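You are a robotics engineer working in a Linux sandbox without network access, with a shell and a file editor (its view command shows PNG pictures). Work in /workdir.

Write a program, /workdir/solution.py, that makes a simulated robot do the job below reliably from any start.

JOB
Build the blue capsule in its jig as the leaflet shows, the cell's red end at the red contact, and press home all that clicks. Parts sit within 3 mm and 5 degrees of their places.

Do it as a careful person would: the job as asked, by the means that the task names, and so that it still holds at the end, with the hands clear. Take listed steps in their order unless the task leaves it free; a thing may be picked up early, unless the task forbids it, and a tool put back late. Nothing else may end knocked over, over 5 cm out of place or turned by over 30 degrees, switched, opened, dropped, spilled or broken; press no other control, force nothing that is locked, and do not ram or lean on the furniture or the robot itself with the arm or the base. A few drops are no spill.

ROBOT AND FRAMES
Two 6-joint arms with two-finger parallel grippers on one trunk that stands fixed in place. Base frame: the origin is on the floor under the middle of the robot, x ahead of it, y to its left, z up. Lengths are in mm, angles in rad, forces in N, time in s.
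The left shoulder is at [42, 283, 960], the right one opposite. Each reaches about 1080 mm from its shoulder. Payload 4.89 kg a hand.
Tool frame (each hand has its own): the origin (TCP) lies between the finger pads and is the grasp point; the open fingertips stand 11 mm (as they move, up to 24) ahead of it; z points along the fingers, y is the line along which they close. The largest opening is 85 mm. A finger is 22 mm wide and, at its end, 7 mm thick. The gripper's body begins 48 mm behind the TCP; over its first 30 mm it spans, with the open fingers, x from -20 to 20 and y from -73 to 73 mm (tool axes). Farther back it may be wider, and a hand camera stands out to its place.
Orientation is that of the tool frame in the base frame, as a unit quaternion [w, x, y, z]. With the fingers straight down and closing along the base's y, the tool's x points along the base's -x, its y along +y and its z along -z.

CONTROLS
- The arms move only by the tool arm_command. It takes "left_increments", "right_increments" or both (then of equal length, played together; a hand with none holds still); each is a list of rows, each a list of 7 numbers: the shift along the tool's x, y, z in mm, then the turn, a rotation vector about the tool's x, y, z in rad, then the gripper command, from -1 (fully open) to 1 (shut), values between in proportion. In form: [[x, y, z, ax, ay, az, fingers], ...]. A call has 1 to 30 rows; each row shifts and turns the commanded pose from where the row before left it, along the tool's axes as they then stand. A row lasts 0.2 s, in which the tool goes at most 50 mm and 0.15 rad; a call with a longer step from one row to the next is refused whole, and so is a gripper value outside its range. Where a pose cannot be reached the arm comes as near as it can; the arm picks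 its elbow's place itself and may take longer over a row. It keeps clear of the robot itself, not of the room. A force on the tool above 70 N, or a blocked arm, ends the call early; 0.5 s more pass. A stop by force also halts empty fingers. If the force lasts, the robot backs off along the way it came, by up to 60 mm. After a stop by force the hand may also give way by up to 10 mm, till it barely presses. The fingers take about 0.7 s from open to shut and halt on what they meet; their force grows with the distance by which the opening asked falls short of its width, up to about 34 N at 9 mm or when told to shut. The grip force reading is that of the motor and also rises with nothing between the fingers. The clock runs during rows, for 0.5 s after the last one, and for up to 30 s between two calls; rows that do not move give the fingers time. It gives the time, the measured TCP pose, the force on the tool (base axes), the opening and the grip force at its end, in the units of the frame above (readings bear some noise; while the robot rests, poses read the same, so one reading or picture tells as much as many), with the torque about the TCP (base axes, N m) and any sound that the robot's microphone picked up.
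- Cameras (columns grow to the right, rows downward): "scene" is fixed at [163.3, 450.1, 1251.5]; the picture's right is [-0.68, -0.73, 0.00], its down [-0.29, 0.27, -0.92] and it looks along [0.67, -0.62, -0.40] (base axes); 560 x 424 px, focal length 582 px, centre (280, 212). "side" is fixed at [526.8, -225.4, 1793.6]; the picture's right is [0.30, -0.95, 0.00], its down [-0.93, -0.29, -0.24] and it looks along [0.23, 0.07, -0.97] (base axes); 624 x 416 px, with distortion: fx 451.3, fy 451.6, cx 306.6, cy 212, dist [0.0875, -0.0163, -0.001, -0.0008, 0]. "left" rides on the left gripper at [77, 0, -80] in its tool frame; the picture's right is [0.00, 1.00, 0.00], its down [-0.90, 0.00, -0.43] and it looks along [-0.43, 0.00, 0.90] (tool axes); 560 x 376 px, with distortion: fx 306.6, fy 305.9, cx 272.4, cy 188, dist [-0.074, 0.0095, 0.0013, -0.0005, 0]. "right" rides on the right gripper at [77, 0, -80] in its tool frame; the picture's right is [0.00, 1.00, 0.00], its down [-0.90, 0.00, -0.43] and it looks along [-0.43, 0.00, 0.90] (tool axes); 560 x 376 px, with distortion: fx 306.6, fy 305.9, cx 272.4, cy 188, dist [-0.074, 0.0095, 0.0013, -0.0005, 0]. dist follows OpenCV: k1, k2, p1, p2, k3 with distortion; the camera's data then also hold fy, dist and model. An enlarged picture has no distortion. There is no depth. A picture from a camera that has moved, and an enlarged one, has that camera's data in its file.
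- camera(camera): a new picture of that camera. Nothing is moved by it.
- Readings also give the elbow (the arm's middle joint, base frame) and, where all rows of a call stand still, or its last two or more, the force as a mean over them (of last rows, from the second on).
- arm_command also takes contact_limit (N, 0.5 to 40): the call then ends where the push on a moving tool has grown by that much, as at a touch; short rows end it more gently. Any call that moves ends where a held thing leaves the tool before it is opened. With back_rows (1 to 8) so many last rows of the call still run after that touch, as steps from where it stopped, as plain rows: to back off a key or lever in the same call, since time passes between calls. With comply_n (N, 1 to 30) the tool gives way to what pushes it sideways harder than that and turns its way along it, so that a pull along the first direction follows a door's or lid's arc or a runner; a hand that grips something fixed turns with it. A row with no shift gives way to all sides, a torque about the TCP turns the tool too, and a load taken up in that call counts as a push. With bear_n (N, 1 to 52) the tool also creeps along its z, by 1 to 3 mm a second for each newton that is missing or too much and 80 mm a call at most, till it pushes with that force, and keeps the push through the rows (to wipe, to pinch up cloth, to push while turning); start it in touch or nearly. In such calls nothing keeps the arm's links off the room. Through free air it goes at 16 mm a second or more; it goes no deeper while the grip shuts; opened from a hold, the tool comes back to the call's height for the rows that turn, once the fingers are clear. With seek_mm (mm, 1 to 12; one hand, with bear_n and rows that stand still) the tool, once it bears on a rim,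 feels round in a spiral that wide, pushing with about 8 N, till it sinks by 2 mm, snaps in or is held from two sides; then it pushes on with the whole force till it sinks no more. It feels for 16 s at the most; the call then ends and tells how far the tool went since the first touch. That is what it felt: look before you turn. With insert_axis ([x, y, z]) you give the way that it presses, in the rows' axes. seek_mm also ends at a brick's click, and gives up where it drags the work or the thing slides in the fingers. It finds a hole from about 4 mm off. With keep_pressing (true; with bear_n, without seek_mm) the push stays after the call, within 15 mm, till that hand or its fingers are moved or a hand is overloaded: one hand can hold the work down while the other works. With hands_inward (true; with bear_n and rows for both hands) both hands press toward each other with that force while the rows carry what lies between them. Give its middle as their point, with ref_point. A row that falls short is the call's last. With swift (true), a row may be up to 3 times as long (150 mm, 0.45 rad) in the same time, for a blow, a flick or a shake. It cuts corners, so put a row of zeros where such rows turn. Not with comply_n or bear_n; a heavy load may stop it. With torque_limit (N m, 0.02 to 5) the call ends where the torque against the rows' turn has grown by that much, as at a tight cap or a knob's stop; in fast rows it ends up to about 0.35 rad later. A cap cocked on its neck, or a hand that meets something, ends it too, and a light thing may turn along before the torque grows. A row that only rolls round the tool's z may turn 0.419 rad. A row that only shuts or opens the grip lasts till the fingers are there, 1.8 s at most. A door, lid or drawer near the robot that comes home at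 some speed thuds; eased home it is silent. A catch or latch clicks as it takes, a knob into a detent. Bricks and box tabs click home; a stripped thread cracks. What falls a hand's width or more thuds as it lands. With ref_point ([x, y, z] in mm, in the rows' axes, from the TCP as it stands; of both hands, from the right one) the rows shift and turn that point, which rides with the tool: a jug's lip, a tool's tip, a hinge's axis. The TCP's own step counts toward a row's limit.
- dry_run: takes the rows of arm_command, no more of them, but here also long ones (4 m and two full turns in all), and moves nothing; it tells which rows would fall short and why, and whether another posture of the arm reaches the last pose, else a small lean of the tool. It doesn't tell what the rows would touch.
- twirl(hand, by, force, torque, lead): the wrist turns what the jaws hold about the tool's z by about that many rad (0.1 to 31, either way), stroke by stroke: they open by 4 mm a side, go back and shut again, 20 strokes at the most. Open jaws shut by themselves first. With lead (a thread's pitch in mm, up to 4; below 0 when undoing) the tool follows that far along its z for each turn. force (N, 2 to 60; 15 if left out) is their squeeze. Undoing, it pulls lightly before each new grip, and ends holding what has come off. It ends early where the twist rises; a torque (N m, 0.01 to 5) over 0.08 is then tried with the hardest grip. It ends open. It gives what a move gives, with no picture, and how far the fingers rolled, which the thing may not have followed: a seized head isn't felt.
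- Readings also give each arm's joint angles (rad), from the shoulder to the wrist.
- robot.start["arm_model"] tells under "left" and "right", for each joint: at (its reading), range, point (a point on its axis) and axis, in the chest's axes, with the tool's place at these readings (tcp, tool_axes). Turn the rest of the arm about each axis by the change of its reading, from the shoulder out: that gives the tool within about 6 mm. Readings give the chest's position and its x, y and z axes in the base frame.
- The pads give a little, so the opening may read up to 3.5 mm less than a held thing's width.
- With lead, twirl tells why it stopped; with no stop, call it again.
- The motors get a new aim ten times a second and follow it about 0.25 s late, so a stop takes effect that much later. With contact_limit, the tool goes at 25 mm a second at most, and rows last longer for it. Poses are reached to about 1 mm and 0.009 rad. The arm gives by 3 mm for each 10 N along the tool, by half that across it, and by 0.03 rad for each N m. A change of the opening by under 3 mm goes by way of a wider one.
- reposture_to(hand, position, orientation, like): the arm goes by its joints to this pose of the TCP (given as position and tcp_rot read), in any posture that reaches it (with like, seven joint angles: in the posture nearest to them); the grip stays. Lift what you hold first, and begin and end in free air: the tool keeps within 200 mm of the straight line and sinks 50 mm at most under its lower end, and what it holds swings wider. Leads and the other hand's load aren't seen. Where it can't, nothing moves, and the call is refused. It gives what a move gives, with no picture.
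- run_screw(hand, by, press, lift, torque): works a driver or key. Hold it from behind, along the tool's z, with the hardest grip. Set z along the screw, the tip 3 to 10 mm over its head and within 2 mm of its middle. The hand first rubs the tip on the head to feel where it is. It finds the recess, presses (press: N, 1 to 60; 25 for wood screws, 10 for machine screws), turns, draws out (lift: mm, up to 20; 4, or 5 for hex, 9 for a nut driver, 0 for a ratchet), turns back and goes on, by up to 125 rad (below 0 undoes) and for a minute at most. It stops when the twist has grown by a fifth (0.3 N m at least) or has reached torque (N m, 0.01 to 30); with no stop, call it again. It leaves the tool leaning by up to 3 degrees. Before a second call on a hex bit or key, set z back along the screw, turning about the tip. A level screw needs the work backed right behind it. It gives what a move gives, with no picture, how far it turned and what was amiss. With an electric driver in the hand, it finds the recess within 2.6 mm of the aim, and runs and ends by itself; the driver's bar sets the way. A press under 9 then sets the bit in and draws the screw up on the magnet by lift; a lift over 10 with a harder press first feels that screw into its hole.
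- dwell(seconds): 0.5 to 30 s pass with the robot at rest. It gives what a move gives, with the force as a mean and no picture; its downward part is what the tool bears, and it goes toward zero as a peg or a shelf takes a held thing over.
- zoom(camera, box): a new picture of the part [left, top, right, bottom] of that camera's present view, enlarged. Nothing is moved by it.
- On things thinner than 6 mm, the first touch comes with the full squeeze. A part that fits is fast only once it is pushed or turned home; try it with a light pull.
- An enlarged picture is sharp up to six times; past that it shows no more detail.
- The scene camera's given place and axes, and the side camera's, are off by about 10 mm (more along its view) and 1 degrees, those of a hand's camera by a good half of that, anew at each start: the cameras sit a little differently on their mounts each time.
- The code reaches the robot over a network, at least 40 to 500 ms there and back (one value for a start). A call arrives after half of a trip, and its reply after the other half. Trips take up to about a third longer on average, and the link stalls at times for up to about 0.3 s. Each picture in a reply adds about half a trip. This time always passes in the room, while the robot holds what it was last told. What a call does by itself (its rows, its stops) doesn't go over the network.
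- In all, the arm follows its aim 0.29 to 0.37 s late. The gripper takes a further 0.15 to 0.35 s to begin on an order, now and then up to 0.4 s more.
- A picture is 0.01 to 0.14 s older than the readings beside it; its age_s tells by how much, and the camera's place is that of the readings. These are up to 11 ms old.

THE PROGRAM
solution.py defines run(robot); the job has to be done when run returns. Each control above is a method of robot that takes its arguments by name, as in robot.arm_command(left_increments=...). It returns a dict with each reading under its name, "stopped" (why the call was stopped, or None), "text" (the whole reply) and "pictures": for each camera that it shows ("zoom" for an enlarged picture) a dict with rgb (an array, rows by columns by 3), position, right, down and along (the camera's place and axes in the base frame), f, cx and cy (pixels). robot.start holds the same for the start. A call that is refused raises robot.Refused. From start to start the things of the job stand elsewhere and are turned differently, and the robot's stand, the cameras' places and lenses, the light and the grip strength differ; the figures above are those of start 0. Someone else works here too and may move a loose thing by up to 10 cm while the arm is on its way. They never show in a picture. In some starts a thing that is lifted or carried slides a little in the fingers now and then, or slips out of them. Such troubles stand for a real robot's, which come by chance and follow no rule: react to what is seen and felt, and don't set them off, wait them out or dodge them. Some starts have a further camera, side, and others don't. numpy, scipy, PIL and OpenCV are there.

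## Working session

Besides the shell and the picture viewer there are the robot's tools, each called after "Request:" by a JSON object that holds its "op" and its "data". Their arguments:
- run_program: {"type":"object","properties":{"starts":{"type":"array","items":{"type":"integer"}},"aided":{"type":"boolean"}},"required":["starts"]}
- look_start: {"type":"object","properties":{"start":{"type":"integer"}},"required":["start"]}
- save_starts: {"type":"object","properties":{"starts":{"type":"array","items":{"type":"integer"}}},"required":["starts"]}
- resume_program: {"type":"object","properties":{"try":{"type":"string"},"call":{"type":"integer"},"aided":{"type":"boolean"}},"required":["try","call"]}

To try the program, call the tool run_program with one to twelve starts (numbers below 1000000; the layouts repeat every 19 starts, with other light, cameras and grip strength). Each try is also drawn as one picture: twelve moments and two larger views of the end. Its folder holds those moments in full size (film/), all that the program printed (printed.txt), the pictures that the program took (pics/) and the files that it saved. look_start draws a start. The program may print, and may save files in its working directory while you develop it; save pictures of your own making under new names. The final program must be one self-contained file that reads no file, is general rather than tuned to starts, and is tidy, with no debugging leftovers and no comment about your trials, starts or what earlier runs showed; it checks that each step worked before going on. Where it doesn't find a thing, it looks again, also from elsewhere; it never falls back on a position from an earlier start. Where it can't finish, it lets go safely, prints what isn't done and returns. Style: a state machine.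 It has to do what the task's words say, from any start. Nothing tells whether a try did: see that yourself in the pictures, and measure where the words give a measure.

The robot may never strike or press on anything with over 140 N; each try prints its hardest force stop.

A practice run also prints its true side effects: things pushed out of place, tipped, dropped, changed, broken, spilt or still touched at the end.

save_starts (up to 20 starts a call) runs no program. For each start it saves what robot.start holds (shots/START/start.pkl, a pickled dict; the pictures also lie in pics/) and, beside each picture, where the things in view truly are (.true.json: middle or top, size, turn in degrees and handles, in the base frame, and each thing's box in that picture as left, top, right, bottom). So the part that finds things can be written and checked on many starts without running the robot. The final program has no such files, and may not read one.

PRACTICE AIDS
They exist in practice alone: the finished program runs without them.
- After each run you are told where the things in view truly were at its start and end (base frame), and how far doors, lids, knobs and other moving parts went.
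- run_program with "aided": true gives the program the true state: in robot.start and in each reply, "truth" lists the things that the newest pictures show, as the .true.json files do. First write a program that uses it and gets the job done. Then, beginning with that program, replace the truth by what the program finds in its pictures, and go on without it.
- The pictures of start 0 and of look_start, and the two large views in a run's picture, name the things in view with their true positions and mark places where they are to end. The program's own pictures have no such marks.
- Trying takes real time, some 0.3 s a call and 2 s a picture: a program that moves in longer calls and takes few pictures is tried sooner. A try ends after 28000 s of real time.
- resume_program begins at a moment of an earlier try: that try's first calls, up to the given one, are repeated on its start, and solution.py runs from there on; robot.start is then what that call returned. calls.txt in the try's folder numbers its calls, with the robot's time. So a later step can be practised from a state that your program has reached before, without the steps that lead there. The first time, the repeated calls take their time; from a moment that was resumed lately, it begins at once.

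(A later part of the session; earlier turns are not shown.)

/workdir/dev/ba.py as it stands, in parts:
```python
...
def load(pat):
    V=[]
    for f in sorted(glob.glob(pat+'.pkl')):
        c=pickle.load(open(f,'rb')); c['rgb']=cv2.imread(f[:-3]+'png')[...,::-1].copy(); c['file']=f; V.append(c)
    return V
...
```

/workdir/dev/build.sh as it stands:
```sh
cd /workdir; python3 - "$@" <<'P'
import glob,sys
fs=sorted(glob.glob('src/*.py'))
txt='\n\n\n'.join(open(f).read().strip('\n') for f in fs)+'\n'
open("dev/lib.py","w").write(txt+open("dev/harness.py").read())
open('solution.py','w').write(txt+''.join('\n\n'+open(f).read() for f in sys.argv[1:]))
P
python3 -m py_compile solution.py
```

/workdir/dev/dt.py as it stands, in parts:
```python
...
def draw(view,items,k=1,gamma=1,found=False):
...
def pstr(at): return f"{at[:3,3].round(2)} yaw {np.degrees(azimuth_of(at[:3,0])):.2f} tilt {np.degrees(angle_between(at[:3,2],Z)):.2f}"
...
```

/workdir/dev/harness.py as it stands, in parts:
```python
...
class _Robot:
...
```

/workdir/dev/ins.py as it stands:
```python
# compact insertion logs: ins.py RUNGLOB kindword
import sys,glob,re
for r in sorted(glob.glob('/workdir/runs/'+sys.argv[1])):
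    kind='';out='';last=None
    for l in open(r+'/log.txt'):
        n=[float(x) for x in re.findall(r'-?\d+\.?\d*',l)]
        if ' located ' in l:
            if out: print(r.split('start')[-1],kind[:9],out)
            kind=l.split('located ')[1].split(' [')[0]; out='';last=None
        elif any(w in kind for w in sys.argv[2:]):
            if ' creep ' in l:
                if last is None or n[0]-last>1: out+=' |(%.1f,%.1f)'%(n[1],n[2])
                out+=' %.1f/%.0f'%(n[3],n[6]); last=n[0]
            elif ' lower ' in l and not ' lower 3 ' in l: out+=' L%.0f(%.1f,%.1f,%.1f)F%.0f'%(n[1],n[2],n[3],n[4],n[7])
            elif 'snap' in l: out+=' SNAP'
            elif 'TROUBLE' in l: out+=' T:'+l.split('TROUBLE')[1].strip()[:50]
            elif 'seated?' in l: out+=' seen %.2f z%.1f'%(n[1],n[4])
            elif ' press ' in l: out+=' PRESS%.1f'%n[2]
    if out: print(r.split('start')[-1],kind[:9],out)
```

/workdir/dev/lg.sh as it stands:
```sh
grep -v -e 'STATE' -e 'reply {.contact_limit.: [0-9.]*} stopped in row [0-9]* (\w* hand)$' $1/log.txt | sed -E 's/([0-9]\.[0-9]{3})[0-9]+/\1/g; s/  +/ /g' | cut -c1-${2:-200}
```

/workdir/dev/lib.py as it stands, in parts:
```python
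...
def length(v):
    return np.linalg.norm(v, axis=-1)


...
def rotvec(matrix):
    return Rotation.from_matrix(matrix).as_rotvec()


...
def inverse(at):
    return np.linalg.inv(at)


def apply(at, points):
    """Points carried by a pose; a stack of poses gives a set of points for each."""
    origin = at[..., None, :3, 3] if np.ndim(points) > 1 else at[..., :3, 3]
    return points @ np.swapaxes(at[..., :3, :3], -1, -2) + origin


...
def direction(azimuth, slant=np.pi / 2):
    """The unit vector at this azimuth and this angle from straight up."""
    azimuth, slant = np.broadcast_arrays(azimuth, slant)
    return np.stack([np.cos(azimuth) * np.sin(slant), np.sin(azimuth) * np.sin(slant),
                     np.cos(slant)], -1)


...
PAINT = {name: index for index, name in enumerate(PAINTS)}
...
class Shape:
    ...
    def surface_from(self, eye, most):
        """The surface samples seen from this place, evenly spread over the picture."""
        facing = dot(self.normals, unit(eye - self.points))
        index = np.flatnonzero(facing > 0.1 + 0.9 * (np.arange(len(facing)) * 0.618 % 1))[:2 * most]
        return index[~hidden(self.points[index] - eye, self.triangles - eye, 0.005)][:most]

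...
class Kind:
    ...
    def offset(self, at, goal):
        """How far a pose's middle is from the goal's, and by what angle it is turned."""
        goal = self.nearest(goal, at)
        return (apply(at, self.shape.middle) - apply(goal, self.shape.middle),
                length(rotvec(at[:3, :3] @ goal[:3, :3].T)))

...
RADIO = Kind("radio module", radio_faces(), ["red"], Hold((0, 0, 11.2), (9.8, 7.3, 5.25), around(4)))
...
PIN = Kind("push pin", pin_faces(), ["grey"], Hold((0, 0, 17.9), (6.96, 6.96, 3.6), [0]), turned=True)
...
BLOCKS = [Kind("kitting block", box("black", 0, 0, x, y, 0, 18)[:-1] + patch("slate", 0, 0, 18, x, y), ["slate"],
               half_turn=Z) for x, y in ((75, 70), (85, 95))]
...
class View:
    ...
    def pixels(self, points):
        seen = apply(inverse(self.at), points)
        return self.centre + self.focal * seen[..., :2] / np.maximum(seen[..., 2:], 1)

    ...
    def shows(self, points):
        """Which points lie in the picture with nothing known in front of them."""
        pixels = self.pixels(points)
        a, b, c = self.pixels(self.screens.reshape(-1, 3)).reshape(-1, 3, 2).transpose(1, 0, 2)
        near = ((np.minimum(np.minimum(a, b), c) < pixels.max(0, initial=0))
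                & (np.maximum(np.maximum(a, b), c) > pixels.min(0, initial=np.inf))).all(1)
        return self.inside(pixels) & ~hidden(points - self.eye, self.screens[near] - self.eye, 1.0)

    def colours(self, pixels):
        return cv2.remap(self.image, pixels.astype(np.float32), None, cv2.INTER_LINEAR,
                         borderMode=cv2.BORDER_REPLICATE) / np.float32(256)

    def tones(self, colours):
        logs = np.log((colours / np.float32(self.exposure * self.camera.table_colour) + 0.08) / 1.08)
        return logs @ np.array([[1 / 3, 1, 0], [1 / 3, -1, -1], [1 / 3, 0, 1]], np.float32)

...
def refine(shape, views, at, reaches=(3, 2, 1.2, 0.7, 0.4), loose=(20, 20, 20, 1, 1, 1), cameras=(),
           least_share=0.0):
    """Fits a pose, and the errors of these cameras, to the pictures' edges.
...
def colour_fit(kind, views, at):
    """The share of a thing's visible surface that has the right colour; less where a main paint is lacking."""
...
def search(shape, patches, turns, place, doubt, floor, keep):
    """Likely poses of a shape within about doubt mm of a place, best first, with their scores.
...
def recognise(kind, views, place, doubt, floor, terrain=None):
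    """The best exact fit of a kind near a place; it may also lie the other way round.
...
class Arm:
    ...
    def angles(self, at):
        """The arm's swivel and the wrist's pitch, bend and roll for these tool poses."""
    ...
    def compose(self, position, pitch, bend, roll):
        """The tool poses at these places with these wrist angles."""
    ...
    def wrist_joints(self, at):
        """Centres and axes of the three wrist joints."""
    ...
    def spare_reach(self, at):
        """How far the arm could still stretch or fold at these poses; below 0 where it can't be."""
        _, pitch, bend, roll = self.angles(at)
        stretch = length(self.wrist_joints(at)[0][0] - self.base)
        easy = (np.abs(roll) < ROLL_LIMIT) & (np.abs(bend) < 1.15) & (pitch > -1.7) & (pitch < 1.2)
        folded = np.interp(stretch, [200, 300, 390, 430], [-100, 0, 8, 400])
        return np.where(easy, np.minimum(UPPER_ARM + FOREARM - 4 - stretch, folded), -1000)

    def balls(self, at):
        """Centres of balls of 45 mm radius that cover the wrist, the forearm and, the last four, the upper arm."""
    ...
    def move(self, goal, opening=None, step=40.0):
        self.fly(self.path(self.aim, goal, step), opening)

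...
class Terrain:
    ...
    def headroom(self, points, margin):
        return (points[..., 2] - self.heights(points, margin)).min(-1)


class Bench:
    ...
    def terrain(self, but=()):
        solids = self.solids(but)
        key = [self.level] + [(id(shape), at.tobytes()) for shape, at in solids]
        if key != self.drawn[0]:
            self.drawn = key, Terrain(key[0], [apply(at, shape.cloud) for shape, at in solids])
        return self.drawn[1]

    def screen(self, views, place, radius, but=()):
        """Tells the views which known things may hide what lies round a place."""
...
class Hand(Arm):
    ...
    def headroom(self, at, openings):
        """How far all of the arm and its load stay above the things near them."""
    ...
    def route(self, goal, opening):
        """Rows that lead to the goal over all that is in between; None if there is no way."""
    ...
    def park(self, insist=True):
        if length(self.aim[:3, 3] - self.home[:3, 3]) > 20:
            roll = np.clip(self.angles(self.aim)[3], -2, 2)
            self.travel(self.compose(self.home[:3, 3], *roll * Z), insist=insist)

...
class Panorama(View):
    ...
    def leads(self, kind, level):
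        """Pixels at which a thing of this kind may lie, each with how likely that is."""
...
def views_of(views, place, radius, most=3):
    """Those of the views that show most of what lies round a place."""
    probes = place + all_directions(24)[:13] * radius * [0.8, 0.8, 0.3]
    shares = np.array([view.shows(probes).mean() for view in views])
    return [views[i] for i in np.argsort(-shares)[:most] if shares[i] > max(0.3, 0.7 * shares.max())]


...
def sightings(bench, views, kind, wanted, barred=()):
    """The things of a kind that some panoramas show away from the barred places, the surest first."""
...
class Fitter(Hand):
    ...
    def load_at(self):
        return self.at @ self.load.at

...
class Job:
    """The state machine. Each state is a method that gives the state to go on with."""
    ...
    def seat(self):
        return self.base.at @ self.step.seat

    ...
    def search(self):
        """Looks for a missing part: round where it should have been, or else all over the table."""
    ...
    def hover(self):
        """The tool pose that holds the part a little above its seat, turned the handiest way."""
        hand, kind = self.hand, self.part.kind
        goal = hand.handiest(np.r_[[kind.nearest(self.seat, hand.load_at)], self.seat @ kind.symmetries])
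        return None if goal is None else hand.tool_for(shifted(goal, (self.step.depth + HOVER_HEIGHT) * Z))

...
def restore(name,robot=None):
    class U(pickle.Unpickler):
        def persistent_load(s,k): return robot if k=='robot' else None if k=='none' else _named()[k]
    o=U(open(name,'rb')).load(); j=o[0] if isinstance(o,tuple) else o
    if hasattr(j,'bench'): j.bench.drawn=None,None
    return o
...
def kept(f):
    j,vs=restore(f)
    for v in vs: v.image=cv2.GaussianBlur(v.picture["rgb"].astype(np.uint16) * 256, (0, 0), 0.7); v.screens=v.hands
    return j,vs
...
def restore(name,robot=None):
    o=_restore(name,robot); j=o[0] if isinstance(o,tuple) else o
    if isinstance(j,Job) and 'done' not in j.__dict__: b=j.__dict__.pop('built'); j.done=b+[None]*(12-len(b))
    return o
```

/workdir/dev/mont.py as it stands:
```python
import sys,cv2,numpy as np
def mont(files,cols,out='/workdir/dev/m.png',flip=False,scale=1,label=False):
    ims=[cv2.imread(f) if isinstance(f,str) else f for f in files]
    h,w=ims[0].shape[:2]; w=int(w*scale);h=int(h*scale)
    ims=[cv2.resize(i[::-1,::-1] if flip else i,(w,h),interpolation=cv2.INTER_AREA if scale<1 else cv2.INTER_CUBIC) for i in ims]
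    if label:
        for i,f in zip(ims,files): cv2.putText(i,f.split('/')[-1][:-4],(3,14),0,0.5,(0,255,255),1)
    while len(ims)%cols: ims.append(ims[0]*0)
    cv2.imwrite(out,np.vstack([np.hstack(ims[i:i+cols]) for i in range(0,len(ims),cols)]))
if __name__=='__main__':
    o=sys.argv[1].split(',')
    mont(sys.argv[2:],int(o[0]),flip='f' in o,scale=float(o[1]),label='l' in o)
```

```bash
cd /workdir && cat > dev/t27.py <<'E'
from dt import *
lib.log=lambda *a: None
ims=[]
for f in ('135/k0221','136/k0201','144/k0204','150/k0253'):
    j,vs=kept(f'runs/029_start{f}_seat.pkl'); b=j.bench; p=j.part
    b.screen(vs,p.middle,p.kind.shape.radius,but=[p])
    at,sup=refine(p.kind.shape,vs,p.at,(3,2,1.2,.7,.4)); print(f,len(vs),sup,colour_fit(p.kind,vs,at),p.kind.offset(at,j.seat))
    for v in vs:
        sh=p.kind.shape; i=sh.surface_from(apply(inverse(at),v.eye),200); i=i[v.shows(apply(at,sh.points[i]))]
        t=v.tones(v.colours(v.pixels(apply(at,sh.points[i]))[None])[0])
        for nm in ('orange','chalk'): m=sh.paints[i]==PAINT[nm]; print('    ',nm,m.sum(),np.percentile(t[m],[15,50,85],axis=0).T.round(2).tolist() if m.any() else '', round(v.exposure,2))
        q=v.pixels(p.middle); ims.append(cv2.getRectSubPix(draw(v,[(sh,at)],1,.7),(260,260),tuple(map(float,q))))
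j,vs=kept(sorted(glob.glob(f'runs/029_start141/k*_pan.pkl'))[0]); b=j.bench; b.things=b.things[:2]
for k in BLOCKS[::-1]: b.things+=sightings(b,vs,k,1)[:1]
p=np.array([920,285,748.]); b.screen(vs,p,np.inf,but=b.things[2:]); ch=views_of(vs,p,13); print(len(ch))
t=recognise(RADIO,ch,p,10,b.level,b.terrain()); print(pstr(t.at),t.grade,colour_fit(RADIO,ch,t.at))
for v in ch:
    L=list(v.leads(RADIO,b.level)); print('   leads',len(L),[(round(float(o),2),round(length(px-v.pixels(p)))) for px,o in L if length(px-v.pixels(p))<60], v.tones(v.colours(v.pixels(p+[0,0,3])[None,None])))
    k=4; q=((v.pixels(p)+.5)*k).astype(int); ims.append(cv2.getRectSubPix(draw(v,[(RADIO.shape,t.at)],k),(260,260),tuple(map(float,q))))
mont(ims,4,scale=.9)
E
OMP_NUM_THREADS=1 python3 dev/t27.py
```

```text
135/k0221 2 0.4701011677895438 0.5483938998654085 (array([-0.401,  0.77 ,  0.367]), np.float64(0.01091844369026027))
     orange 29 [[-1.14, -0.96, -0.86], [-0.19, 0.14, 0.49], [0.15, 0.57, 0.79]] 0.88
     chalk 108 [[-0.56, -0.09, -0.0], [-0.03, -0.02, -0.01], [0.06, 0.07, 0.19]] 0.88
     orange 30 [[-1.33, -1.23, -1.08], [0.39, 0.51, 0.55], [-0.44, -0.19, 0.02]] 1.0
     chalk 64 [[-0.83, -0.49, -0.24], [-0.02, -0.01, -0.01], [0.06, 0.08, 0.12]] 1.0
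136/k0201 2 0.7338080190763586 0.30116945340078716 (array([0.163, 0.402, 0.425]), np.float64(0.0006103586094217632))
     orange 13 [[-1.28, -1.08, -0.84], [0.08, 0.34, 0.45], [0.28, 0.5, 0.61]] 0.84
     chalk 116 [[-0.67, -0.11, 0.06], [-0.04, -0.02, -0.02], [0.06, 0.07, 0.2]] 0.84
     orange 0  1.0
     chalk 62 [[-0.66, -0.31, -0.2], [-0.02, -0.02, -0.01], [0.06, 0.07, 0.09]] 1.0
144/k0204 2 0.6172117129404845 0.31172092508890925 (array([0.536, 0.536, 0.288]), np.float64(0.0043069139692731555))
     orange 25 [[-1.48, -1.32, -1.18], [-0.11, 0.3, 0.36], [0.28, 0.45, 0.57]] 1.0
     chalk 100 [[-1.06, -0.32, -0.25], [-0.06, -0.02, -0.02], [0.05, 0.06, 0.31]] 1.0
     orange 28 [[-1.48, -1.32, -1.16], [0.3, 0.38, 0.41], [0.15, 0.25, 0.4]] 1.0
     chalk 71 [[-0.84, -0.49, -0.19], [-0.03, -0.02, -0.01], [0.06, 0.08, 0.2]] 1.0
150/k0253 2 0.7259739001217084 0.3025550618754803 (array([-0.369,  0.296,  0.274]), np.float64(0.004724109515863866))
     orange 9 [[-1.07, -1.02, -0.95], [0.06, 0.42, 0.48], [0.2, 0.38, 0.63]] 0.83
     chalk 102 [[-0.68, -0.05, -0.0], [-0.03, -0.02, -0.01], [0.05, 0.06, 0.23]] 0.83
     orange 0  0.86
     chalk 43 [[-0.6, -0.46, -0.1], [-0.02, -0.01, 0.02], [-0.15, 0.06, 0.09]] 0.86
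1
[929.92 287.38 759.02] yaw -71.52 tilt 71.15 0.04465032141041739 0.3053691253318296
   leads 3 [(0.45, 5), (0.39, 9)] [[[-0.579  0.639  0.076]]]
```

View /workdir/dev/m.png

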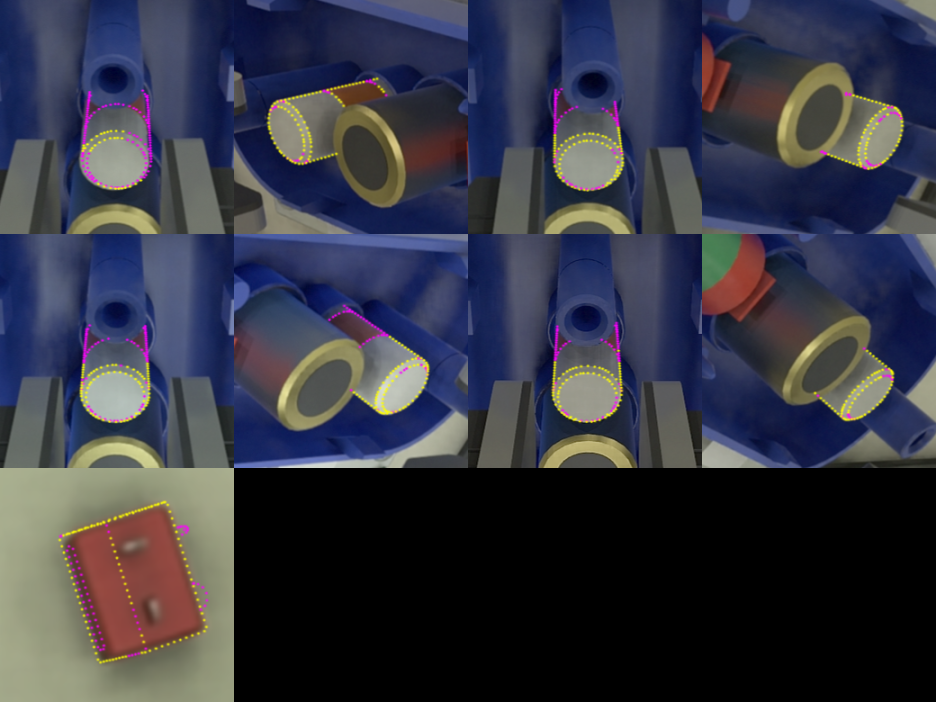

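```bash
cd /workdir && for s in 146 149; do echo == $s; bash dev/lg.sh runs/029_start$s 330 | grep -v "creep\|lower\|anchor\|legs\|stock" | grep -B4 -A2 TROUBLE; done; grep -h calibrated runs/029_*/log.txt | cut -c1-150
```

```text
== 146
[206] plan 4.00 best 3.43 right w 23.00 tilt 11.30 tip [ 1.25 -0.72 9.9 ] 
[209] hover support 0.96
[214] took 22.60 23.00
[216] reply {} left hand out of reach, approached as far as the arm can: row 22 (row 22: the arm would meet the robot's body; short by 17.0 mm and 0.035 rad)
[216] TROUBLE the left arm fell short of its goal
[220] reply {} left hand out of reach, approached as far as the arm can: row 20 (row 20: the arm would meet the robot's body; short by 33.0 mm and 0.07 rad)
[220] TROUBLE the left arm fell short of its goal
[224] reply {} left hand out of reach, approached as far as the arm can: row 19 (row 19: the arm would meet the robot's body; short by 7.0 mm and 0.017 rad)
[224] TROUBLE the left arm fell short of its goal
[236] located rubber buffer [740. -79.9 739.9] yaw -0.3 tilt 0.0 0.90 moved [0.47 0.43 0.3 ]
[236] plan 3.43 best 3.43 right w 23.00 tilt 0.02 tip [-0. 0. 25.67] 
== 149
[530] plan 4.84 best 4.84 right w 13.92 tilt 0.33 tip [-0. -0. 16.4] 
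[532] hover support 0.93
[537] took 14.20 13.92
[538] reply {} stopped in row 8 (right hand): the held thing left the tool; the commanded pose is now the measured one
[538] TROUBLE the right arm was stopped: stopped in row 8 (right hand): the held thing left the tool; the commanded pose is now the measured one
[545] located push pin [ 852. -198.3 752.8] yaw 1.0 tilt 104.5 0.16 moved [21.61 22.75 1.55]
[563] located push pin [ 762.7 -166.5 747.7] yaw 1.7 tilt 90.2 0.82 moved [-0.11 0.41 1.16]
--
[581] plan 4.84 best 4.84 right w 13.92 tilt 0.38 tip [ 0. 0. 16.4] 
[583] hover support 0.95
[588] took 14.00 13.92
[589] reply {} stopped in row 9 (right hand): the held thing left the tool; the commanded pose is now the measured one
[589] TROUBLE the right arm was stopped: stopped in row 9 (right hand): the held thing left the tool; the commanded pose is now the measured one
[596] located push pin [ 877.5 -193.4 743.3] yaw -3.9 tilt 69.1 0.22 moved [ 17.06 -29.94 -9.24]
[644] located push pin [ 791.9 -125.3 743.2] yaw -2.1 tilt 73.0 0.75 moved [-0.3 0.35 1.2 ]
--
[690] plan 4.39 best 4.39 right w 13.92 tilt 0.10 tip [ 0. -0. 16.4] 
[692] hover support 0.95
[697] took 13.40 13.92
[698] reply {} stopped in row 12 (right hand): the held thing left the tool; the commanded pose is now the measured one
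[698] TROUBLE the right arm was stopped: stopped in row 12 (right hand): the held thing left the tool; the commanded pose is now the measured one
[705] located push pin [ 919.6 -363.4 762.9] yaw 75.7 tilt 82.8 0.29 moved [ -0.07 -43.61 -44.25]
[721] located push pin [ 888.8 -366.1 770.6] yaw -83.4 tilt 179.6 0.78 moved [ 5.99 5.56 -2.64]
[29]   calibrated 0.76 [ 0.18 -0.87  0.3 ] [-0.   -0.01  0.  ] [ 1.66  1.65 17.35] [ 0.23 -0.74 -0.15]
[48]   calibrated 0.71 [-0.44  0.06 -0.46] [ 0.54 -0.94  0.85] [-1.15  3.33 -1.57] [-0.37  0.09 -0.52]
[29]   calibrated 0.72 [ 0.18  1.02 -0.05] [-0.01 -0.03  0.  ] [0.96 3.55 8.34] [ 0.18  1.12 -0.46]
[48]   calibrated 0.72 [ 0.51 -0.25 -0.41] [-0.36  1.11  0.38] [-0.27 -1.07 10.47] [ 0.57 -0.25 -0.56]
[29]   calibrated 0.73 [-0.77 -0.05 -0.04] [-0.05 -0.01  0.  ] [-5.26 -1.38 -2.68] [-0.79  0.05 -0.24]
[48]   calibrated 0.69 [-0.14  0.43 -0.2 ] [-0.94 -0.35  0.44] [-3.86  3.09 12.6 ] [-0.    0.38 -0.49]
[29]   calibrated 0.76 [ 0.74  0.29 -0.11] [ 0.01 -0.01  0.  ] [ 1.05 -0.1   8.55] [ 0.69  0.32 -0.22]
[48]   calibrated 0.78 [-0.04 -0.3  -0.44] [0.46 0.54 0.6 ] [5.23 1.62 8.73] [-0.03 -0.29 -0.42]
[29]   calibrated 0.76 [ 1.13 -0.18 -0.28] [ 0.1  -0.04  0.  ] [-1.85  2.57 -9.17] [ 1.33 -0.17 -0.28]
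[48]   calibrated 0.74 [-0.37 -0.58 -0.41] [ 1.83  0.31 -0.92] [-3.26  0.18 -0.42] [-0.17 -0.63 -0.41]
[29]   calibrated 0.76 [-0.76  0.1   0.24] [ 0.02 -0.02  0.  ] [0.18 0.21 8.04] [-0.66  0.05 -0.09]
[48]   calibrated 0.73 [ 0.28  0.38 -0.45] [-1.   -0.2   0.67] [ 1.66  0.21 -3.07] [ 0.3   0.34 -0.38]
[29]   calibrated 0.72 [ 0.21  0.8  -0.07] [-0.05  0.01  0.  ] [ -0.8    0.73 -11.4 ] [ 0.16  0.87 -0.27]
[48]   calibrated 0.71 [ 0.45 -0.32 -0.75] [-0.34  1.3   1.  ] [-1.17 -2.53  0.9 ] [ 0.31 -0.28 -0.49]
[29]   calibrated 0.69 [-0.47 -1.12 -0.17] [0.01 0.01 0.  ] [-0.73  0.61  7.95] [-0.36 -1.1  -0.27]
[48]   calibrated 0.70 [-0.38  0.38 -0.47] [ 0.01 -1.44  0.11] [-3.23 -2.47  5.16] [-0.26  0.31 -0.48]
[29]   calibrated 0.69 [-0.67  0.12 -0.07] [-0.06 -0.01  0.  ] [ 4.37 -0.24  1.25] [-0.75  0.16 -0.22]
[48]   calibrated 0.68 [ 0.3   0.33 -0.51] [-1.12 -0.11  0.83] [-4.17  1.22 -0.74] [ 0.19  0.45 -0.45]
[29]   calibrated 0.70 [ 0.87 -0.52  0.07] [-0.05  0.03  0.  ] [0.21 2.66 2.46] [ 1.   -0.41 -0.3 ]
[48]   calibrated 0.75 [-0.4  -0.18 -0.16] [0.9  0.28 1.35] [ 5.91 -0.23  1.5 ] [-0.2  -0.34 -0.41]
[29]   calibrated 0.75 [ 0.16 -1.14 -0.21] [-0.01  0.    0.  ] [  0.45  -5.13 -16.01] [ 0.35 -0.82 -1.33]
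[48]   calibrated 0.74 [-0.51 -0.04 -0.91] [ 0.71 -1.14  0.65] [-3.62 -0.45 -0.75] [-0.48  0.11 -0.67]
[29]   calibrated 0.74 [-0.76 -0.66 -0.11] [-0.06 -0.02  0.  ] [-1.9  -3.91  9.04] [-0.74 -0.72 -0.26]
[48]   calibrated 0.73 [-0.26  0.46 -0.34] [-0.53 -1.07  0.05] [-3.73  3.24 -9.3 ] [-0.2   0.34 -0.52]
```

```bash
cd /workdir && for s in 141 150; do echo == $s; bash dev/lg.sh runs/029_start$s 230 | grep -v "creep\|lower\|anchor\|legs\|stock" | grep -B4 -A2 "TROUBLE.*left the"; done; for s in runs/029_*; do echo $s; grep -h "FERRY\|rake" -B1 $s/log.txt | grep -v STATE | cut -c1-170 | grep -v '^--'; done
```

```text
== 141
[365] plan 2.74 best 2.71 right w 17.40 tilt 11.04 tip [-23.08 -0. 7.5 ] 
[367] hover support 0.89
[372] took 18.10 17.40
[373] reply {} stopped in row 11 (right hand): the held thing left the tool; the commanded pose is now the measured one
[373] TROUBLE the right arm was stopped: stopped in row 11 (right hand): the held thing left the tool; the commanded pose is now the measured one
[380] located logger board [ 772.6 -129.9 771.8] yaw -155.5 tilt 38.5 0.28 moved [-3.95 -8.62 29.57]
[399] located logger board [ 735.6 -137.7 739.6] yaw 20.3 tilt 0.2 0.79 moved [-0.59 0.22 -1.44]
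== 150
[147] plan 4.87 best 2.13 right w 21.90 tilt 33.79 tip [-1.44 0.83 12.28] FERRY [ 680. -120. 740.] yaw -37.5 tilt 0.0
[149] hover support 0.98
[154] took 22.10 21.90
[155] reply {} stopped in row 23 (right hand): the held thing left the tool; the commanded pose is now the measured one
[155] TROUBLE the right arm was stopped: stopped in row 23 (right hand): the held thing left the tool; the commanded pose is now the measured one
[163] located sensor [729. -76. 791.6] yaw -38.2 tilt 54.3 0.10 moved [35.66 41.55 53.51]
[180] located sensor [619. -19.1 750.6] yaw 30.7 tilt 89.7 0.86 moved [-0.07 -0.57 -0.46]
runs/029_start133
[276]   plan 4.31 best 3.21 right w 23.00 tilt 56.32 tip [ 0.26 -0.98 16.48] FERRY [ 680.  -160.   776.2] yaw 105.0 tilt 180.0
runs/029_start135
[161]   plan 2.67 best 2.74 right w 14.00 tilt 4.89 tip [-3.46  2.   24.  ] FERRY [726.6   6.9 747.1] yaw 112.5 tilt 90.0
[179]   plan 6.35 best 2.74 left w 14.00 tilt 33.75 tip [-0.67  0.18 21.14] FERRY [710.  -0. 776.] yaw -150.0 tilt 180.0
runs/029_start136
[100]   plan 2.41 best 4.89 left w 17.90 tilt 2.37 tip [ 1.51 -5.63 23.4 ] FERRY [720.1  32.4 748.9] yaw 67.5 tilt 90.0
runs/029_start139
[189]   plan 4.33 best 3.21 right w 23.00 tilt 45.52 tip [ 0.54  0.54 18.77] FERRY [ 690. -140.  776.] yaw -67.5 tilt 180.0
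runs/029_start141
[254]   plan 1.59 best 2.74 left w 14.00 tilt 0.21 tip [-0.   -0.   19.17] FERRY [730.   50.  775.5] yaw -37.5 tilt 180.0
runs/029_start143
runs/029_start144
[162]   plan 5.47 best 2.74 right w 14.00 tilt 55.62 tip [ 3.3   0.89 18.28] FERRY [680.  -50.  776.3] yaw -142.5 tilt 180.0
runs/029_start146
[125]   plan 4.44 best 2.13 left w 21.90 tilt 56.45 tip [ 1.52  0.88 14.22] FERRY [740.  -80.  739.9] yaw 127.5 tilt 0.0
[368]   plan 3.28 best 2.25 right w 19.60 tilt 33.83 tip [-0.   -2.36  7.67] FERRY [740.  -80.  739.9] yaw 112.5 tilt 0.0
[490]   plan 4.51 best 4.33 right w 13.92 tilt 9.39 tip [-2.83 -0.76 11.49] FERRY [740.  -80.  739.9] yaw 7.5 tilt 0.0
runs/029_start148
[475]   plan 1.13 best 4.33 right w 15.00 tilt 0.00 tip [-0.    0.01 19.9 ] FERRY [ 670.1 -150.   762.3] yaw 98.0 tilt 179.6
[492]   plan 7.06 best 4.33 left w 13.92 tilt 56.04 tip [ 1.85 -6.92 11.86] FERRY [ 662.1 -142.1  756.9] yaw 45.0 tilt 90.0
[512]   plan 5.22 best 4.33 right w 13.92 tilt 26.57 tip [-1.15  1.15 11.04] FERRY [ 670.  -150.   739.9] yaw 45.0 tilt 0.0
[589]   plan 4.28 best 4.31 right w 18.94 tilt 45.71 tip [ 4.74 -1.27  4.03] FERRY [ 670.  -160.   739.9] yaw 37.5 tilt 0.0
runs/029_start149
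[563]   plan 8.06 best 4.84 right w 13.92 tilt 34.49 tip [ 0.54  2.02 12.08] FERRY [ 790.  -130.   740.5] yaw 37.5 tilt 0.0
[644]   plan 4.97 best 4.84 right w 13.92 tilt 28.03 tip [ 0.73  0.42 10.26] FERRY [ 790.  -130.   740.5] yaw 172.5 tilt 0.0
[721]   plan 3.77 best 4.39 right w 15.00 tilt 0.00 tip [ 5.88  2.34 19.94] FERRY [ 790.1 -130.   762.8] yaw -150.9 tilt 179.6
[738]   plan 0.90 best 4.39 right w 15.00 tilt 0.00 tip [-0.   0.  19.9] FERRY [ 790.  -130.1  762.8] yaw 4.1 tilt 179.7
[755]   plan 0.90 best 4.39 right w 15.00 tilt 0.00 tip [-0.02 -0.01 19.9 ] FERRY [ 790.1 -130.   762.9] yaw -143.2 tilt 179.3
[772]   plan 7.04 best 4.39 right w 13.92 tilt 56.02 tip [ 6.2  -3.58 11.86] FERRY [ 778.8 -200.   757.5] yaw 90.0 tilt 90.0
[789]   plan 3.59 best 4.39 right w 13.92 tilt 2.43 tip [ 4.64 -1.24 17.9 ] FERRY [ 801.1 -200.   747.5] yaw -90.0 tilt 90.0
[807]   plan 6.44 best 4.39 right w 13.92 tilt 45.70 tip [ 1.2  -2.08 11.82] FERRY [ 790.  -200.   740.5] yaw 150.0 tilt 0.0
runs/029_start150
[147]   plan 4.87 best 2.13 right w 21.90 tilt 33.79 tip [-1.44  0.83 12.28] FERRY [ 680. -120.  740.] yaw -37.5 tilt 0.0
[180]   plan 2.77 best 2.13 right w 21.90 tilt 2.63 tip [ 1.73 -6.44  5.  ] FERRY [ 695.7 -113.5  751. ] yaw -67.5 tilt 90.0
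runs/029_start151
[98]   plan 5.63 best 2.65 left w 17.90 tilt 9.88 tip [-2.09 -0.56 44.4 ] FERRY [ 680.  -232.4  748.6] yaw -180.0 tilt 90.0
[448]   plan 4.28 best 3.21 left w 23.00 tilt 44.77 tip [ 0.66 -0.38 17.23] FERRY [670.   40.  739.6] yaw -105.0 tilt 0.0
```

```bash
cd /workdir && for s in runs/029_*; do echo -n "${s:14}: "; grep -h "in hand" $s/log.txt | python3 -c "
import sys,re
for l in sys.stdin:
    v=[float(x) for x in re.findall(r'-?\d+\.\d*(?:e-?\d+)?',l)]
    print(f'{v[1]:.2f}/{(v[2]**2+v[3]**2+v[4]**2)**.5:.1f}/{v[5]*57:.0f}',end=' ')
print()"; done; sed -n '536,540p;587,590p' runs/029_start149/calls.txt | cut -c1-300; python3 dev/ins.py 'runs/029_*' beeper radio | cut -c1-330
```

```text
133: 0.66/0.3/0 0.61/0.5/0 0.58/0.4/0 0.60/0.2/0 0.80/0.6/0 0.90/0.3/0 0.89/0.5/1 0.75/0.3/0 0.84/1.2/0 0.82/0.6/1 0.80/0.4/1 0.89/0.2/2 0.75/0.8/1 0.92/0.7/1 0.66/0.4/1 0.70/0.8/0 0.83/1.3/1 
135: 0.62/0.8/0 0.59/0.5/0 0.78/0.9/0 
136: 0.60/1.1/0 0.56/0.8/0 0.81/0.5/1 
139: 0.71/0.8/0 0.69/0.8/0 0.80/1.1/0 0.93/1.3/1 0.94/0.7/0 0.80/0.6/1 0.76/0.7/1 0.60/0.7/0 0.75/0.5/2 0.92/0.5/2 0.85/0.3/1 0.93/0.6/1 0.70/0.8/0 0.78/0.6/2 0.89/0.9/1 
141: 0.70/1.3/1 0.67/0.4/1 0.66/0.8/1 0.78/1.1/1 0.90/2.1/0 0.87/1.2/1 0.80/1.0/1 0.84/0.7/2 0.82/0.4/0 0.82/0.2/0 0.83/0.5/1 
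143: 0.74/0.7/0 0.63/0.3/0 0.75/0.6/0 0.89/0.7/0 0.86/0.9/1 0.75/1.0/1 0.91/0.9/1 0.84/0.3/0 0.85/0.8/0 0.92/1.0/1 0.75/0.5/2 0.88/0.8/2 0.75/0.4/1 0.72/0.5/1 0.86/1.0/1 
144: 0.61/0.8/0 0.53/1.0/1 0.72/0.2/0 
146: 0.62/0.3/0 0.55/0.5/1 0.78/0.8/0 0.83/0.2/0 0.90/0.4/0 0.75/0.6/1 0.86/0.2/1 0.82/0.5/0 0.81/0.3/0 0.80/0.6/1 0.67/0.4/1 0.90/1.1/1 0.54/0.7/0 0.62/0.5/0 0.84/0.8/0 
148: 0.57/0.6/0 0.59/0.4/0 0.76/0.4/0 0.75/0.4/1 0.88/0.6/0 0.69/0.8/1 0.84/0.8/1 0.74/0.5/1 0.90/0.3/1 0.88/0.3/1 0.67/0.6/1 0.90/0.5/1 0.67/0.6/0 0.64/1.2/1 0.74/0.9/1 
149: 0.67/0.9/0 0.51/0.5/1 0.83/1.6/1 0.86/1.0/0 0.90/0.5/1 0.82/1.1/1 0.80/0.6/1 0.77/0.4/0 0.82/0.4/1 0.86/0.3/1 0.79/0.2/1 0.88/0.5/0 0.71/1.3/2 0.75/0.6/1 0.83/1.7/1 
150: 0.60/0.5/0 0.61/0.8/0 0.68/1.1/1 0.83/1.0/0 
151: 0.75/1.2/0 0.60/1.4/1 0.85/0.6/0 0.90/0.2/1 0.91/0.8/1 0.82/1.7/2 0.82/0.7/1 0.80/0.4/0 0.84/0.5/1 0.90/0.9/0 0.58/0.8/2 0.92/0.7/2 0.74/0.6/0 0.81/0.4/1 0.84/1.0/0 
536 1049.7 s arm_command
537 1051.6 s arm_command
538 1054.2 s arm_command
539 1055.4 s arm_command
540 1057.5 s arm_command
587 1145.3 s arm_command
588 1147.1 s arm_command
589 1149.8 s arm_command
590 1150.9 s arm_command
```

```bash
cd /workdir && cat dev/ins.py; cat > dev/t28.py <<'E'
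from dt import *
lib.log=lambda *a: None
for c,row in ((537,8),(588,9),(697,12)):
    j,st=restore(f'runs/029_start149/s{c:04d}.pkl'); h=j.hand; print(c,st,h.load_at[:3,3], 'seat',j.seat[:3,3], h.reply['right_grasp_force'])
    rows=h.route(j.hover(),h.opening); T=j.bench.terrain()
    for i,r in enumerate(rows):
        at=r@h.load.at; print('   ',i+1,at[:3,3].round(),'room %.0f'%T.headroom(apply(at,PIN.shape.points),3),'roll %.2f'%h.angles(r)[3],'<<<' if i+1==row else '')
E
OMP_NUM_THREADS=1 python3 dev/t28.py
```

```text
# compact insertion logs: ins.py RUNGLOB kindword
import sys,glob,re
for r in sorted(glob.glob('/workdir/runs/'+sys.argv[1])):
    kind='';out='';last=None
    for l in open(r+'/log.txt'):
        n=[float(x) for x in re.findall(r'-?\d+\.?\d*',l)]
        if ' located ' in l:
            if out: print(r.split('start')[-1],kind[:9],out)
            kind=l.split('located ')[1].split(' [')[0]; out='';last=None
        elif any(w in kind for w in sys.argv[2:]):
            if ' creep ' in l:
                if last is None or n[0]-last>1: out+=' |(%.1f,%.1f)'%(n[1],n[2])
                out+=' %.1f/%.0f'%(n[3],n[6]); last=n[0]
            elif ' lower ' in l and not ' lower 3 ' in l: out+=' L%.0f(%.1f,%.1f,%.1f)F%.0f'%(n[1],n[2],n[3],n[4],n[7])
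            elif 'snap' in l: out+=' SNAP'
            elif 'TROUBLE' in l: out+=' T:'+l.split('TROUBLE')[1].strip()[:50]
            elif 'seated?' in l: out+=' seen %.2f z%.1f'%(n[1],n[4])
            elif ' press ' in l: out+=' PRESS%.1f'%n[2]
    if out: print(r.split('start')[-1],kind[:9],out)
537 carry [ 765.202 -244.2    755.004] seat [ 909.055 -170.899  787.303] 33.8
    1 [ 765. -244.  771.] room 31 roll -0.09 
    2 [ 765. -244.  787.] room 46 roll -0.09 
    3 [ 765. -244.  803.] room 62 roll -0.09 
    4 [ 786. -234.  809.] room 69 roll -0.10 
    5 [ 806. -223.  809.] room 69 roll -0.10 
    6 [ 827. -213.  809.] room 69 roll -0.11 
    7 [ 847. -202.  809.] room 69 roll -0.11 
    8 [ 868. -192.  818.] room 53 roll -0.12 <<<
    9 [ 889. -181.  827.] room 27 roll -0.12 
    10 [ 909. -171.  828.] room 27 roll -0.13 
    11 [ 909. -171.  821.] room 20 roll -0.13 
588 carry [ 789.925 -128.553  754.677] seat [ 909.055 -170.899  787.303] 33.7
    1 [ 790. -129.  771.] room 31 roll 0.02 
    2 [ 790. -129.  787.] room 46 roll 0.02 
    3 [ 790. -129.  803.] room 62 roll 0.02 
    4 [ 810. -136.  811.] room 70 roll 0.01 
    5 [ 830. -143.  811.] room 70 roll -0.01 
    6 [ 850. -150.  811.] room 62 roll -0.02 
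    7 [ 870. -157.  818.] room 69 roll -0.03 
    8 [ 889. -164.  828.] room 28 roll -0.04 
    9 [ 909. -171.  829.] room 28 roll -0.06 <<<
    10 [ 909. -171.  821.] room 20 roll -0.06 
697 carry [ 765.897 -380.245  754.71 ] seat [ 908.768 -319.299  787.303] 33.5
    1 [ 766. -381.  771.] room 30 roll 0.11 
    2 [ 766. -381.  787.] room 46 roll 0.11 
    3 [ 766. -381.  803.] room 62 roll 0.11 
    4 [ 786. -372.  810.] room 69 roll 0.13 
    5 [ 807. -363.  810.] room 69 roll 0.14 
    6 [ 827. -354.  810.] room 69 roll 0.15 
    7 [ 847. -346.  810.] room 69 roll 0.17 
    8 [ 868. -337.  817.] room 69 roll 0.18 
    9 [ 888. -328.  827.] room 26 roll 0.19 
    10 [ 909. -319.  828.] room 27 roll 0.21 
    11 [ 909. -319.  821.] room 20 roll 0.21 
```

```bash
cd /workdir && python3 dev/ins.py '029_*' beeper radio upper | cut -c1-250; grep -h "seek" runs/029_*/log.txt | cut -c1-250
```

```text
133 beeper mo  L6(0.1,0.2,3.8)F0 L6(0.1,0.1,3.7)F0 SNAP L11(0.2,0.3,0.2)F0
133 radio mod  L6(-0.1,-0.5,2.7)F0 L6(-0.1,-0.4,2.5)F0 SNAP L11(-0.5,-0.5,0.1)F11
133 upper she  |(808.2,-145.4) 2.4/-0 0.7/-1 -0.6/-1 SNAP L8(-0.4,-0.0,-0.1)F0
139 beeper mo  L6(-0.1,0.1,3.3)F1 L6(-0.1,-0.0,3.0)F0 SNAP L11(-0.1,-0.3,0.7)F1
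139 radio mod  L6(-0.5,0.2,3.0)F1 SNAP L6(-0.5,0.1,2.2)F-1 L11(0.0,0.6,0.4)F2
139 upper she  |(807.9,-245.0) 1.7/0 0.4/-1 -0.6/-0 SNAP L8(-0.2,-0.1,-0.2)F-0
141 beeper mo  L6(0.2,0.7,3.5)F-0 L6(0.2,0.8,3.1)F1 SNAP L11(0.2,0.2,0.6)F1
143 beeper mo  L6(-0.2,-0.3,5.3)F1 SNAP
143 radio mod  L6(0.0,0.1,2.9)F0 L6(-0.1,0.1,2.7)F-1 SNAP L11(-0.0,-0.4,0.5)F1
143 upper she  |(808.1,-45.8) 2.1/0 0.9/-1 -1.0/0 SNAP L8(-0.4,-0.2,0.3)F1
146 beeper mo  L6(0.6,-0.2,3.4)F0 L6(0.6,-0.2,3.2)F-0 SNAP L11(0.7,-0.5,0.4)F0
146 radio mod  L6(-0.1,0.3,2.7)F-0 L6(-0.1,0.3,2.5)F0 SNAP L11(0.1,0.4,0.3)F2
146 upper she  |(858.4,-147.5) 1.2/0 0.1/-0 -2.1/-0 SNAP L8(0.4,-0.5,-0.8)F5
148 beeper mo  L6(0.4,0.6,4.3)F2 SNAP
148 radio mod  L6(-0.0,0.5,2.8)F-0 L6(0.1,0.5,2.6)F0 SNAP L11(0.3,0.3,0.4)F0
148 upper she  |(807.0,-245.1) 2.3/-0 -0.1/-1 SNAP L8(-0.1,0.1,0.5)F1
149 beeper mo  L6(0.1,-0.3,2.9)F-1 L6(0.3,-0.2,2.8)F1 SNAP L11(0.1,0.2,0.4)F-0
149 radio mod  L6(0.6,0.1,2.7)F0 SNAP L6(0.3,-0.6,2.5)F0 L11(0.2,0.1,0.3)F1
149 upper she  |(909.6,-245.0) 1.2/-0 0.1/-1 -1.3/0 SNAP L8(0.4,-0.2,-0.4)F1
151 beeper mo  L6(0.1,0.3,2.9)F0 L6(0.2,0.2,2.5)F-0 SNAP L11(0.2,0.0,-0.0)F1
151 radio mod  L6(-0.1,-0.4,2.5)F-0 SNAP L6(0.1,-0.3,0.8)F1
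151 upper she  |(807.1,-96.2) 1.9/-1 0.7/-1 -1.6/-2 SNAP L8(0.1,-0.1,0.0)F7
[344]    reply {'bear_n': 12, 'seek_mm': 3, 'insert_axis': [0.003221911244667074, 0.02135225895000432, 0.9997668229770694]} the right tool went since the first touch: [0.1, 0.1, -4.9] / heard: snap / stopped in row 3 (right hand): it sank and bears a
[344]     seek [809.46 -48.18 778.05] [-0.4  0.4  0.9]
[384]    reply {'bear_n': 12, 'seek_mm': 3, 'insert_axis': [-0.0074272800979360105, 0.0209535172570212, 0.9997528622739256]} the right tool went since the first touch: [-0.1, -0.2, -3.4] / heard: snap / stopped in row 3 (right hand): it sank and bear
[384]     seek [ 809.2  -247.58  777.61] [-0.7 -0.2  1.4]
```

```bash
cd /workdir && cat > dev/t29.py <<'E'
from dt import *
lib.log=lambda *a: None
for c in (216,220,224):
    j,st=restore(f'runs/029_start146/s{c:04d}.pkl'); h=j.left; print(c,st,h.at[:3,3],np.round(h.angles(h.at),2),h.reply['left_joint angles'],h.reply['left_elbow'],'stretch',length(h.wrist_joints(h.at)[0][0]-h.base),h.spare_reach(h.at),h.base, [w[0].round() for w in h.wrist_joints(h.at)])
import re
# all reached poses: least stretch
S=[]
for f in glob.glob('runs/029_start1[34]*/s*.pkl')[::3]:
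    j,st=restore(f)
    for h in j.hands: S.append((length(h.wrist_joints(h.at)[0][0]-h.base),*h.angles(h.at),*(h.wrist_joints(h.at)[0][0]*h.mirror)))
S=np.array(sorted(S)); print(len(S)); print(S[:60:4].round(2)); print(np.percentile(S[:,1],[0,1,5,50,95,99,100]))
E
OMP_NUM_THREADS=1 python3 dev/t29.py
```

```text
216 recover [696.023 -66.658 869.246] [ 0.74 -0.08 -0.97 -2.42] [0.735, 0.972, 0.0, 1.143, 2.201, 2.543, -2.421] [317.4, 178.0, 1197.7] stretch 688.242152226183 124.75784777381705 [ 60.  420.2 960.1] [array([565., -46., 997.]), array([ 479., -140.,  997.]), array([ 553., -207., 1005.])]
220 recover [699.323 -72.158 870.146] [ 0.74 -0.1  -0.98 -2.48] [0.737, 0.984, 0.0, 1.122, 2.203, 2.548, -2.485] [315.9, 176.9, 1194.5] stretch 692.6699123661374 120.3300876338626 [ 60.  420.2 960.1] [array([567., -51., 995.]), array([ 481., -145.,  995.]), array([ 555., -212., 1005.])]
224 recover [698.823 -68.458 866.046] [ 0.74 -0.09 -0.98 -2.48] [0.735, 0.984, 0.0, 1.134, 2.213, 2.55, -2.482] [317.8, 180.3, 1193.0] stretch 690.1981507892058 122.80184921079422 [ 60.  420.2 960.1] [array([566., -48., 991.]), array([ 481., -142.,  991.]), array([ 555., -209., 1000.])]
548
[[ 393.16   -0.44    0.02    0.56    1.94  403.94 -575.2  1070.92]
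 [ 402.44   -0.14    0.03    0.34    1.83  443.16 -467.25 1073.89]
 [ 425.61   -0.01   -0.51    0.1     1.56  378.59 -416.82 1241.98]
 [ 429.72    0.16   -0.35    0.25    1.74  475.53 -344.53 1038.68]
 [ 443.54   -0.45   -0.      0.      0.51  330.57 -542.29 1289.77]
 [ 446.     -0.45   -0.      0.01   -2.    334.98 -543.76 1288.44]
 [ 446.33   -0.45   -0.      0.     -2.    331.01 -542.15 1292.9 ]
 [ 446.5    -0.44   -0.      0.      0.48  334.3  -541.77 1290.88]
 [ 446.63   -0.44   -0.     -0.      1.22  334.16 -541.73 1290.75]
 [ 446.76   -0.44   -0.     -0.     -1.99  334.41 -540.35 1291.53]
 [ 447.14   -0.44    0.     -0.     -2.    334.28 -541.55 1291.84]
 [ 447.24   -0.44   -0.      0.     -1.33  333.85 -541.1  1292.15]
 [ 447.27   -0.44    0.     -0.     -1.91  333.48 -542.48 1291.8 ]
 [ 447.34   -0.45   -0.     -0.      1.82  333.27 -543.47 1291.97]
 [ 447.42   -0.44   -0.      0.      2.    335.22 -541.62 1291.17]]
[-1.07  -0.649 -0.446  0.116  0.667  0.862  0.881]
```

```bash
cd /workdir && cat > dev/x5.py <<'E'
def run(robot):
    j=Job(_Robot(robot)); out=open('map.txt','w')
    for h in j.hands:
        h.park(); h.other.park()
        h.other.move(h.other.compose(np.array([300,-800,1050.])*h.other.mirror,*np.zeros(3)))
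        for r,z in ((450,1050),(550,1050),(620,1000),(690,1000),(750,1000),(800,1000),(620,1150),(690,1150),(770,1150),(690,1300),(690,900)):
            P=[]
            for sw in np.arange(.45,1.25,.03):
                w=h.base+(direction(sw)*r+(z-960)*Z)*h.mirror
                p=w+(127*direction(sw+np.pi/2)+100*direction(sw))*h.mirror-242*Z
                P.append(h.compose(p,*np.zeros(3)))
            rows=[];a=h.aim
            for g in P: s=inverse(a)@g; rows.append([*map(float,s[:3,3]),*map(float,rotvec(s[:3,:3])),-1]); a=g
            t=robot.dry_run(**{h.name+'_increments':rows})['text']
            m=re.search(r'rows? (\d+)',t); i=int(m.group(1))-1 if m else -1
            print(h.name,r,z,'sw %.2f'%h.angles(P[i])[0],(h.balls(P[i])[-4]*h.mirror).round(),t[:150].replace('\n',' '),file=out)
    out.close()
E
bash dev/build.sh dev/harness.py dev/x5.py
```

```text
(no output)
```

Request:
{"op": "run_program", "data": {"starts": [0], "aided": true}}

```text
start 0: the program ran to its end; ended at 17 s after 27 calls; force stops 0; side effects: none; picture: runs/030_start0/film.png
truly, at the start (base frame, mm): rubber buffer middle [615.0, -27.0, 758.0], turned 18.0 degrees; rubber buffer middle [715.0, 38.0, 751.0], turned -3.0 degrees; brass sensor middle [852.0, 198.0, 775.0], turned 17.0 degrees; drying cartridge middle [649.0, 29.0, 758.0], turned 145.0 degrees; logger board middle [913.0, -192.0, 747.0], turned -29.0 degrees; green cell middle [799.0, 17.0, 749.0], turned -173.0 degrees; radio module middle [713.0, -78.0, 748.0], turned -85.0 degrees; beeper module middle [645.0, -265.0, 748.0], turned 18.0 degrees; upper shell middle [969.0, -460.0, 753.0], turned -49.0 degrees; push pin middle [922.0, -129.0, 751.0], turned 17.0 degrees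; push pin middle [629.0, -323.0, 751.0], turned 170.0 degrees; rubber bung middle [823.0, -457.0, 747.0], turned -17.0 degrees; kitting block middle [784.0, 145.0, 749.0], turned -93.0 degrees; kitting block middle [738.0, -390.0, 749.0], turned -90.0 degrees; lower shell middle [808.0, -145.0, 771.0], turned -90.0 degrees
truly, at the end (base frame, mm): rubber buffer middle [615.0, -27.0, 758.0], turned 18.0 degrees; rubber buffer middle [715.0, 38.0, 751.0], turned -3.0 degrees; brass sensor middle [852.0, 198.0, 775.0], turned 17.0 degrees; drying cartridge middle [649.0, 29.0, 758.0], turned 145.0 degrees; logger board middle [913.0, -192.0, 747.0], turned -29.0 degrees; green cell middle [799.0, 17.0, 749.0], turned -173.0 degrees; radio module middle [713.0, -78.0, 748.0], turned -85.0 degrees; beeper module middle [645.0, -265.0, 748.0], turned 18.0 degrees; upper shell middle [969.0, -460.0, 753.0], turned -49.0 degrees; push pin middle [922.0, -129.0, 751.0], turned 17.0 degrees; push pin middle [629.0, -323.0, 751.0], turned 170.0 degrees; rubber bung middle [823.0, -457.0, 747.0], turned -17.0 degrees
```

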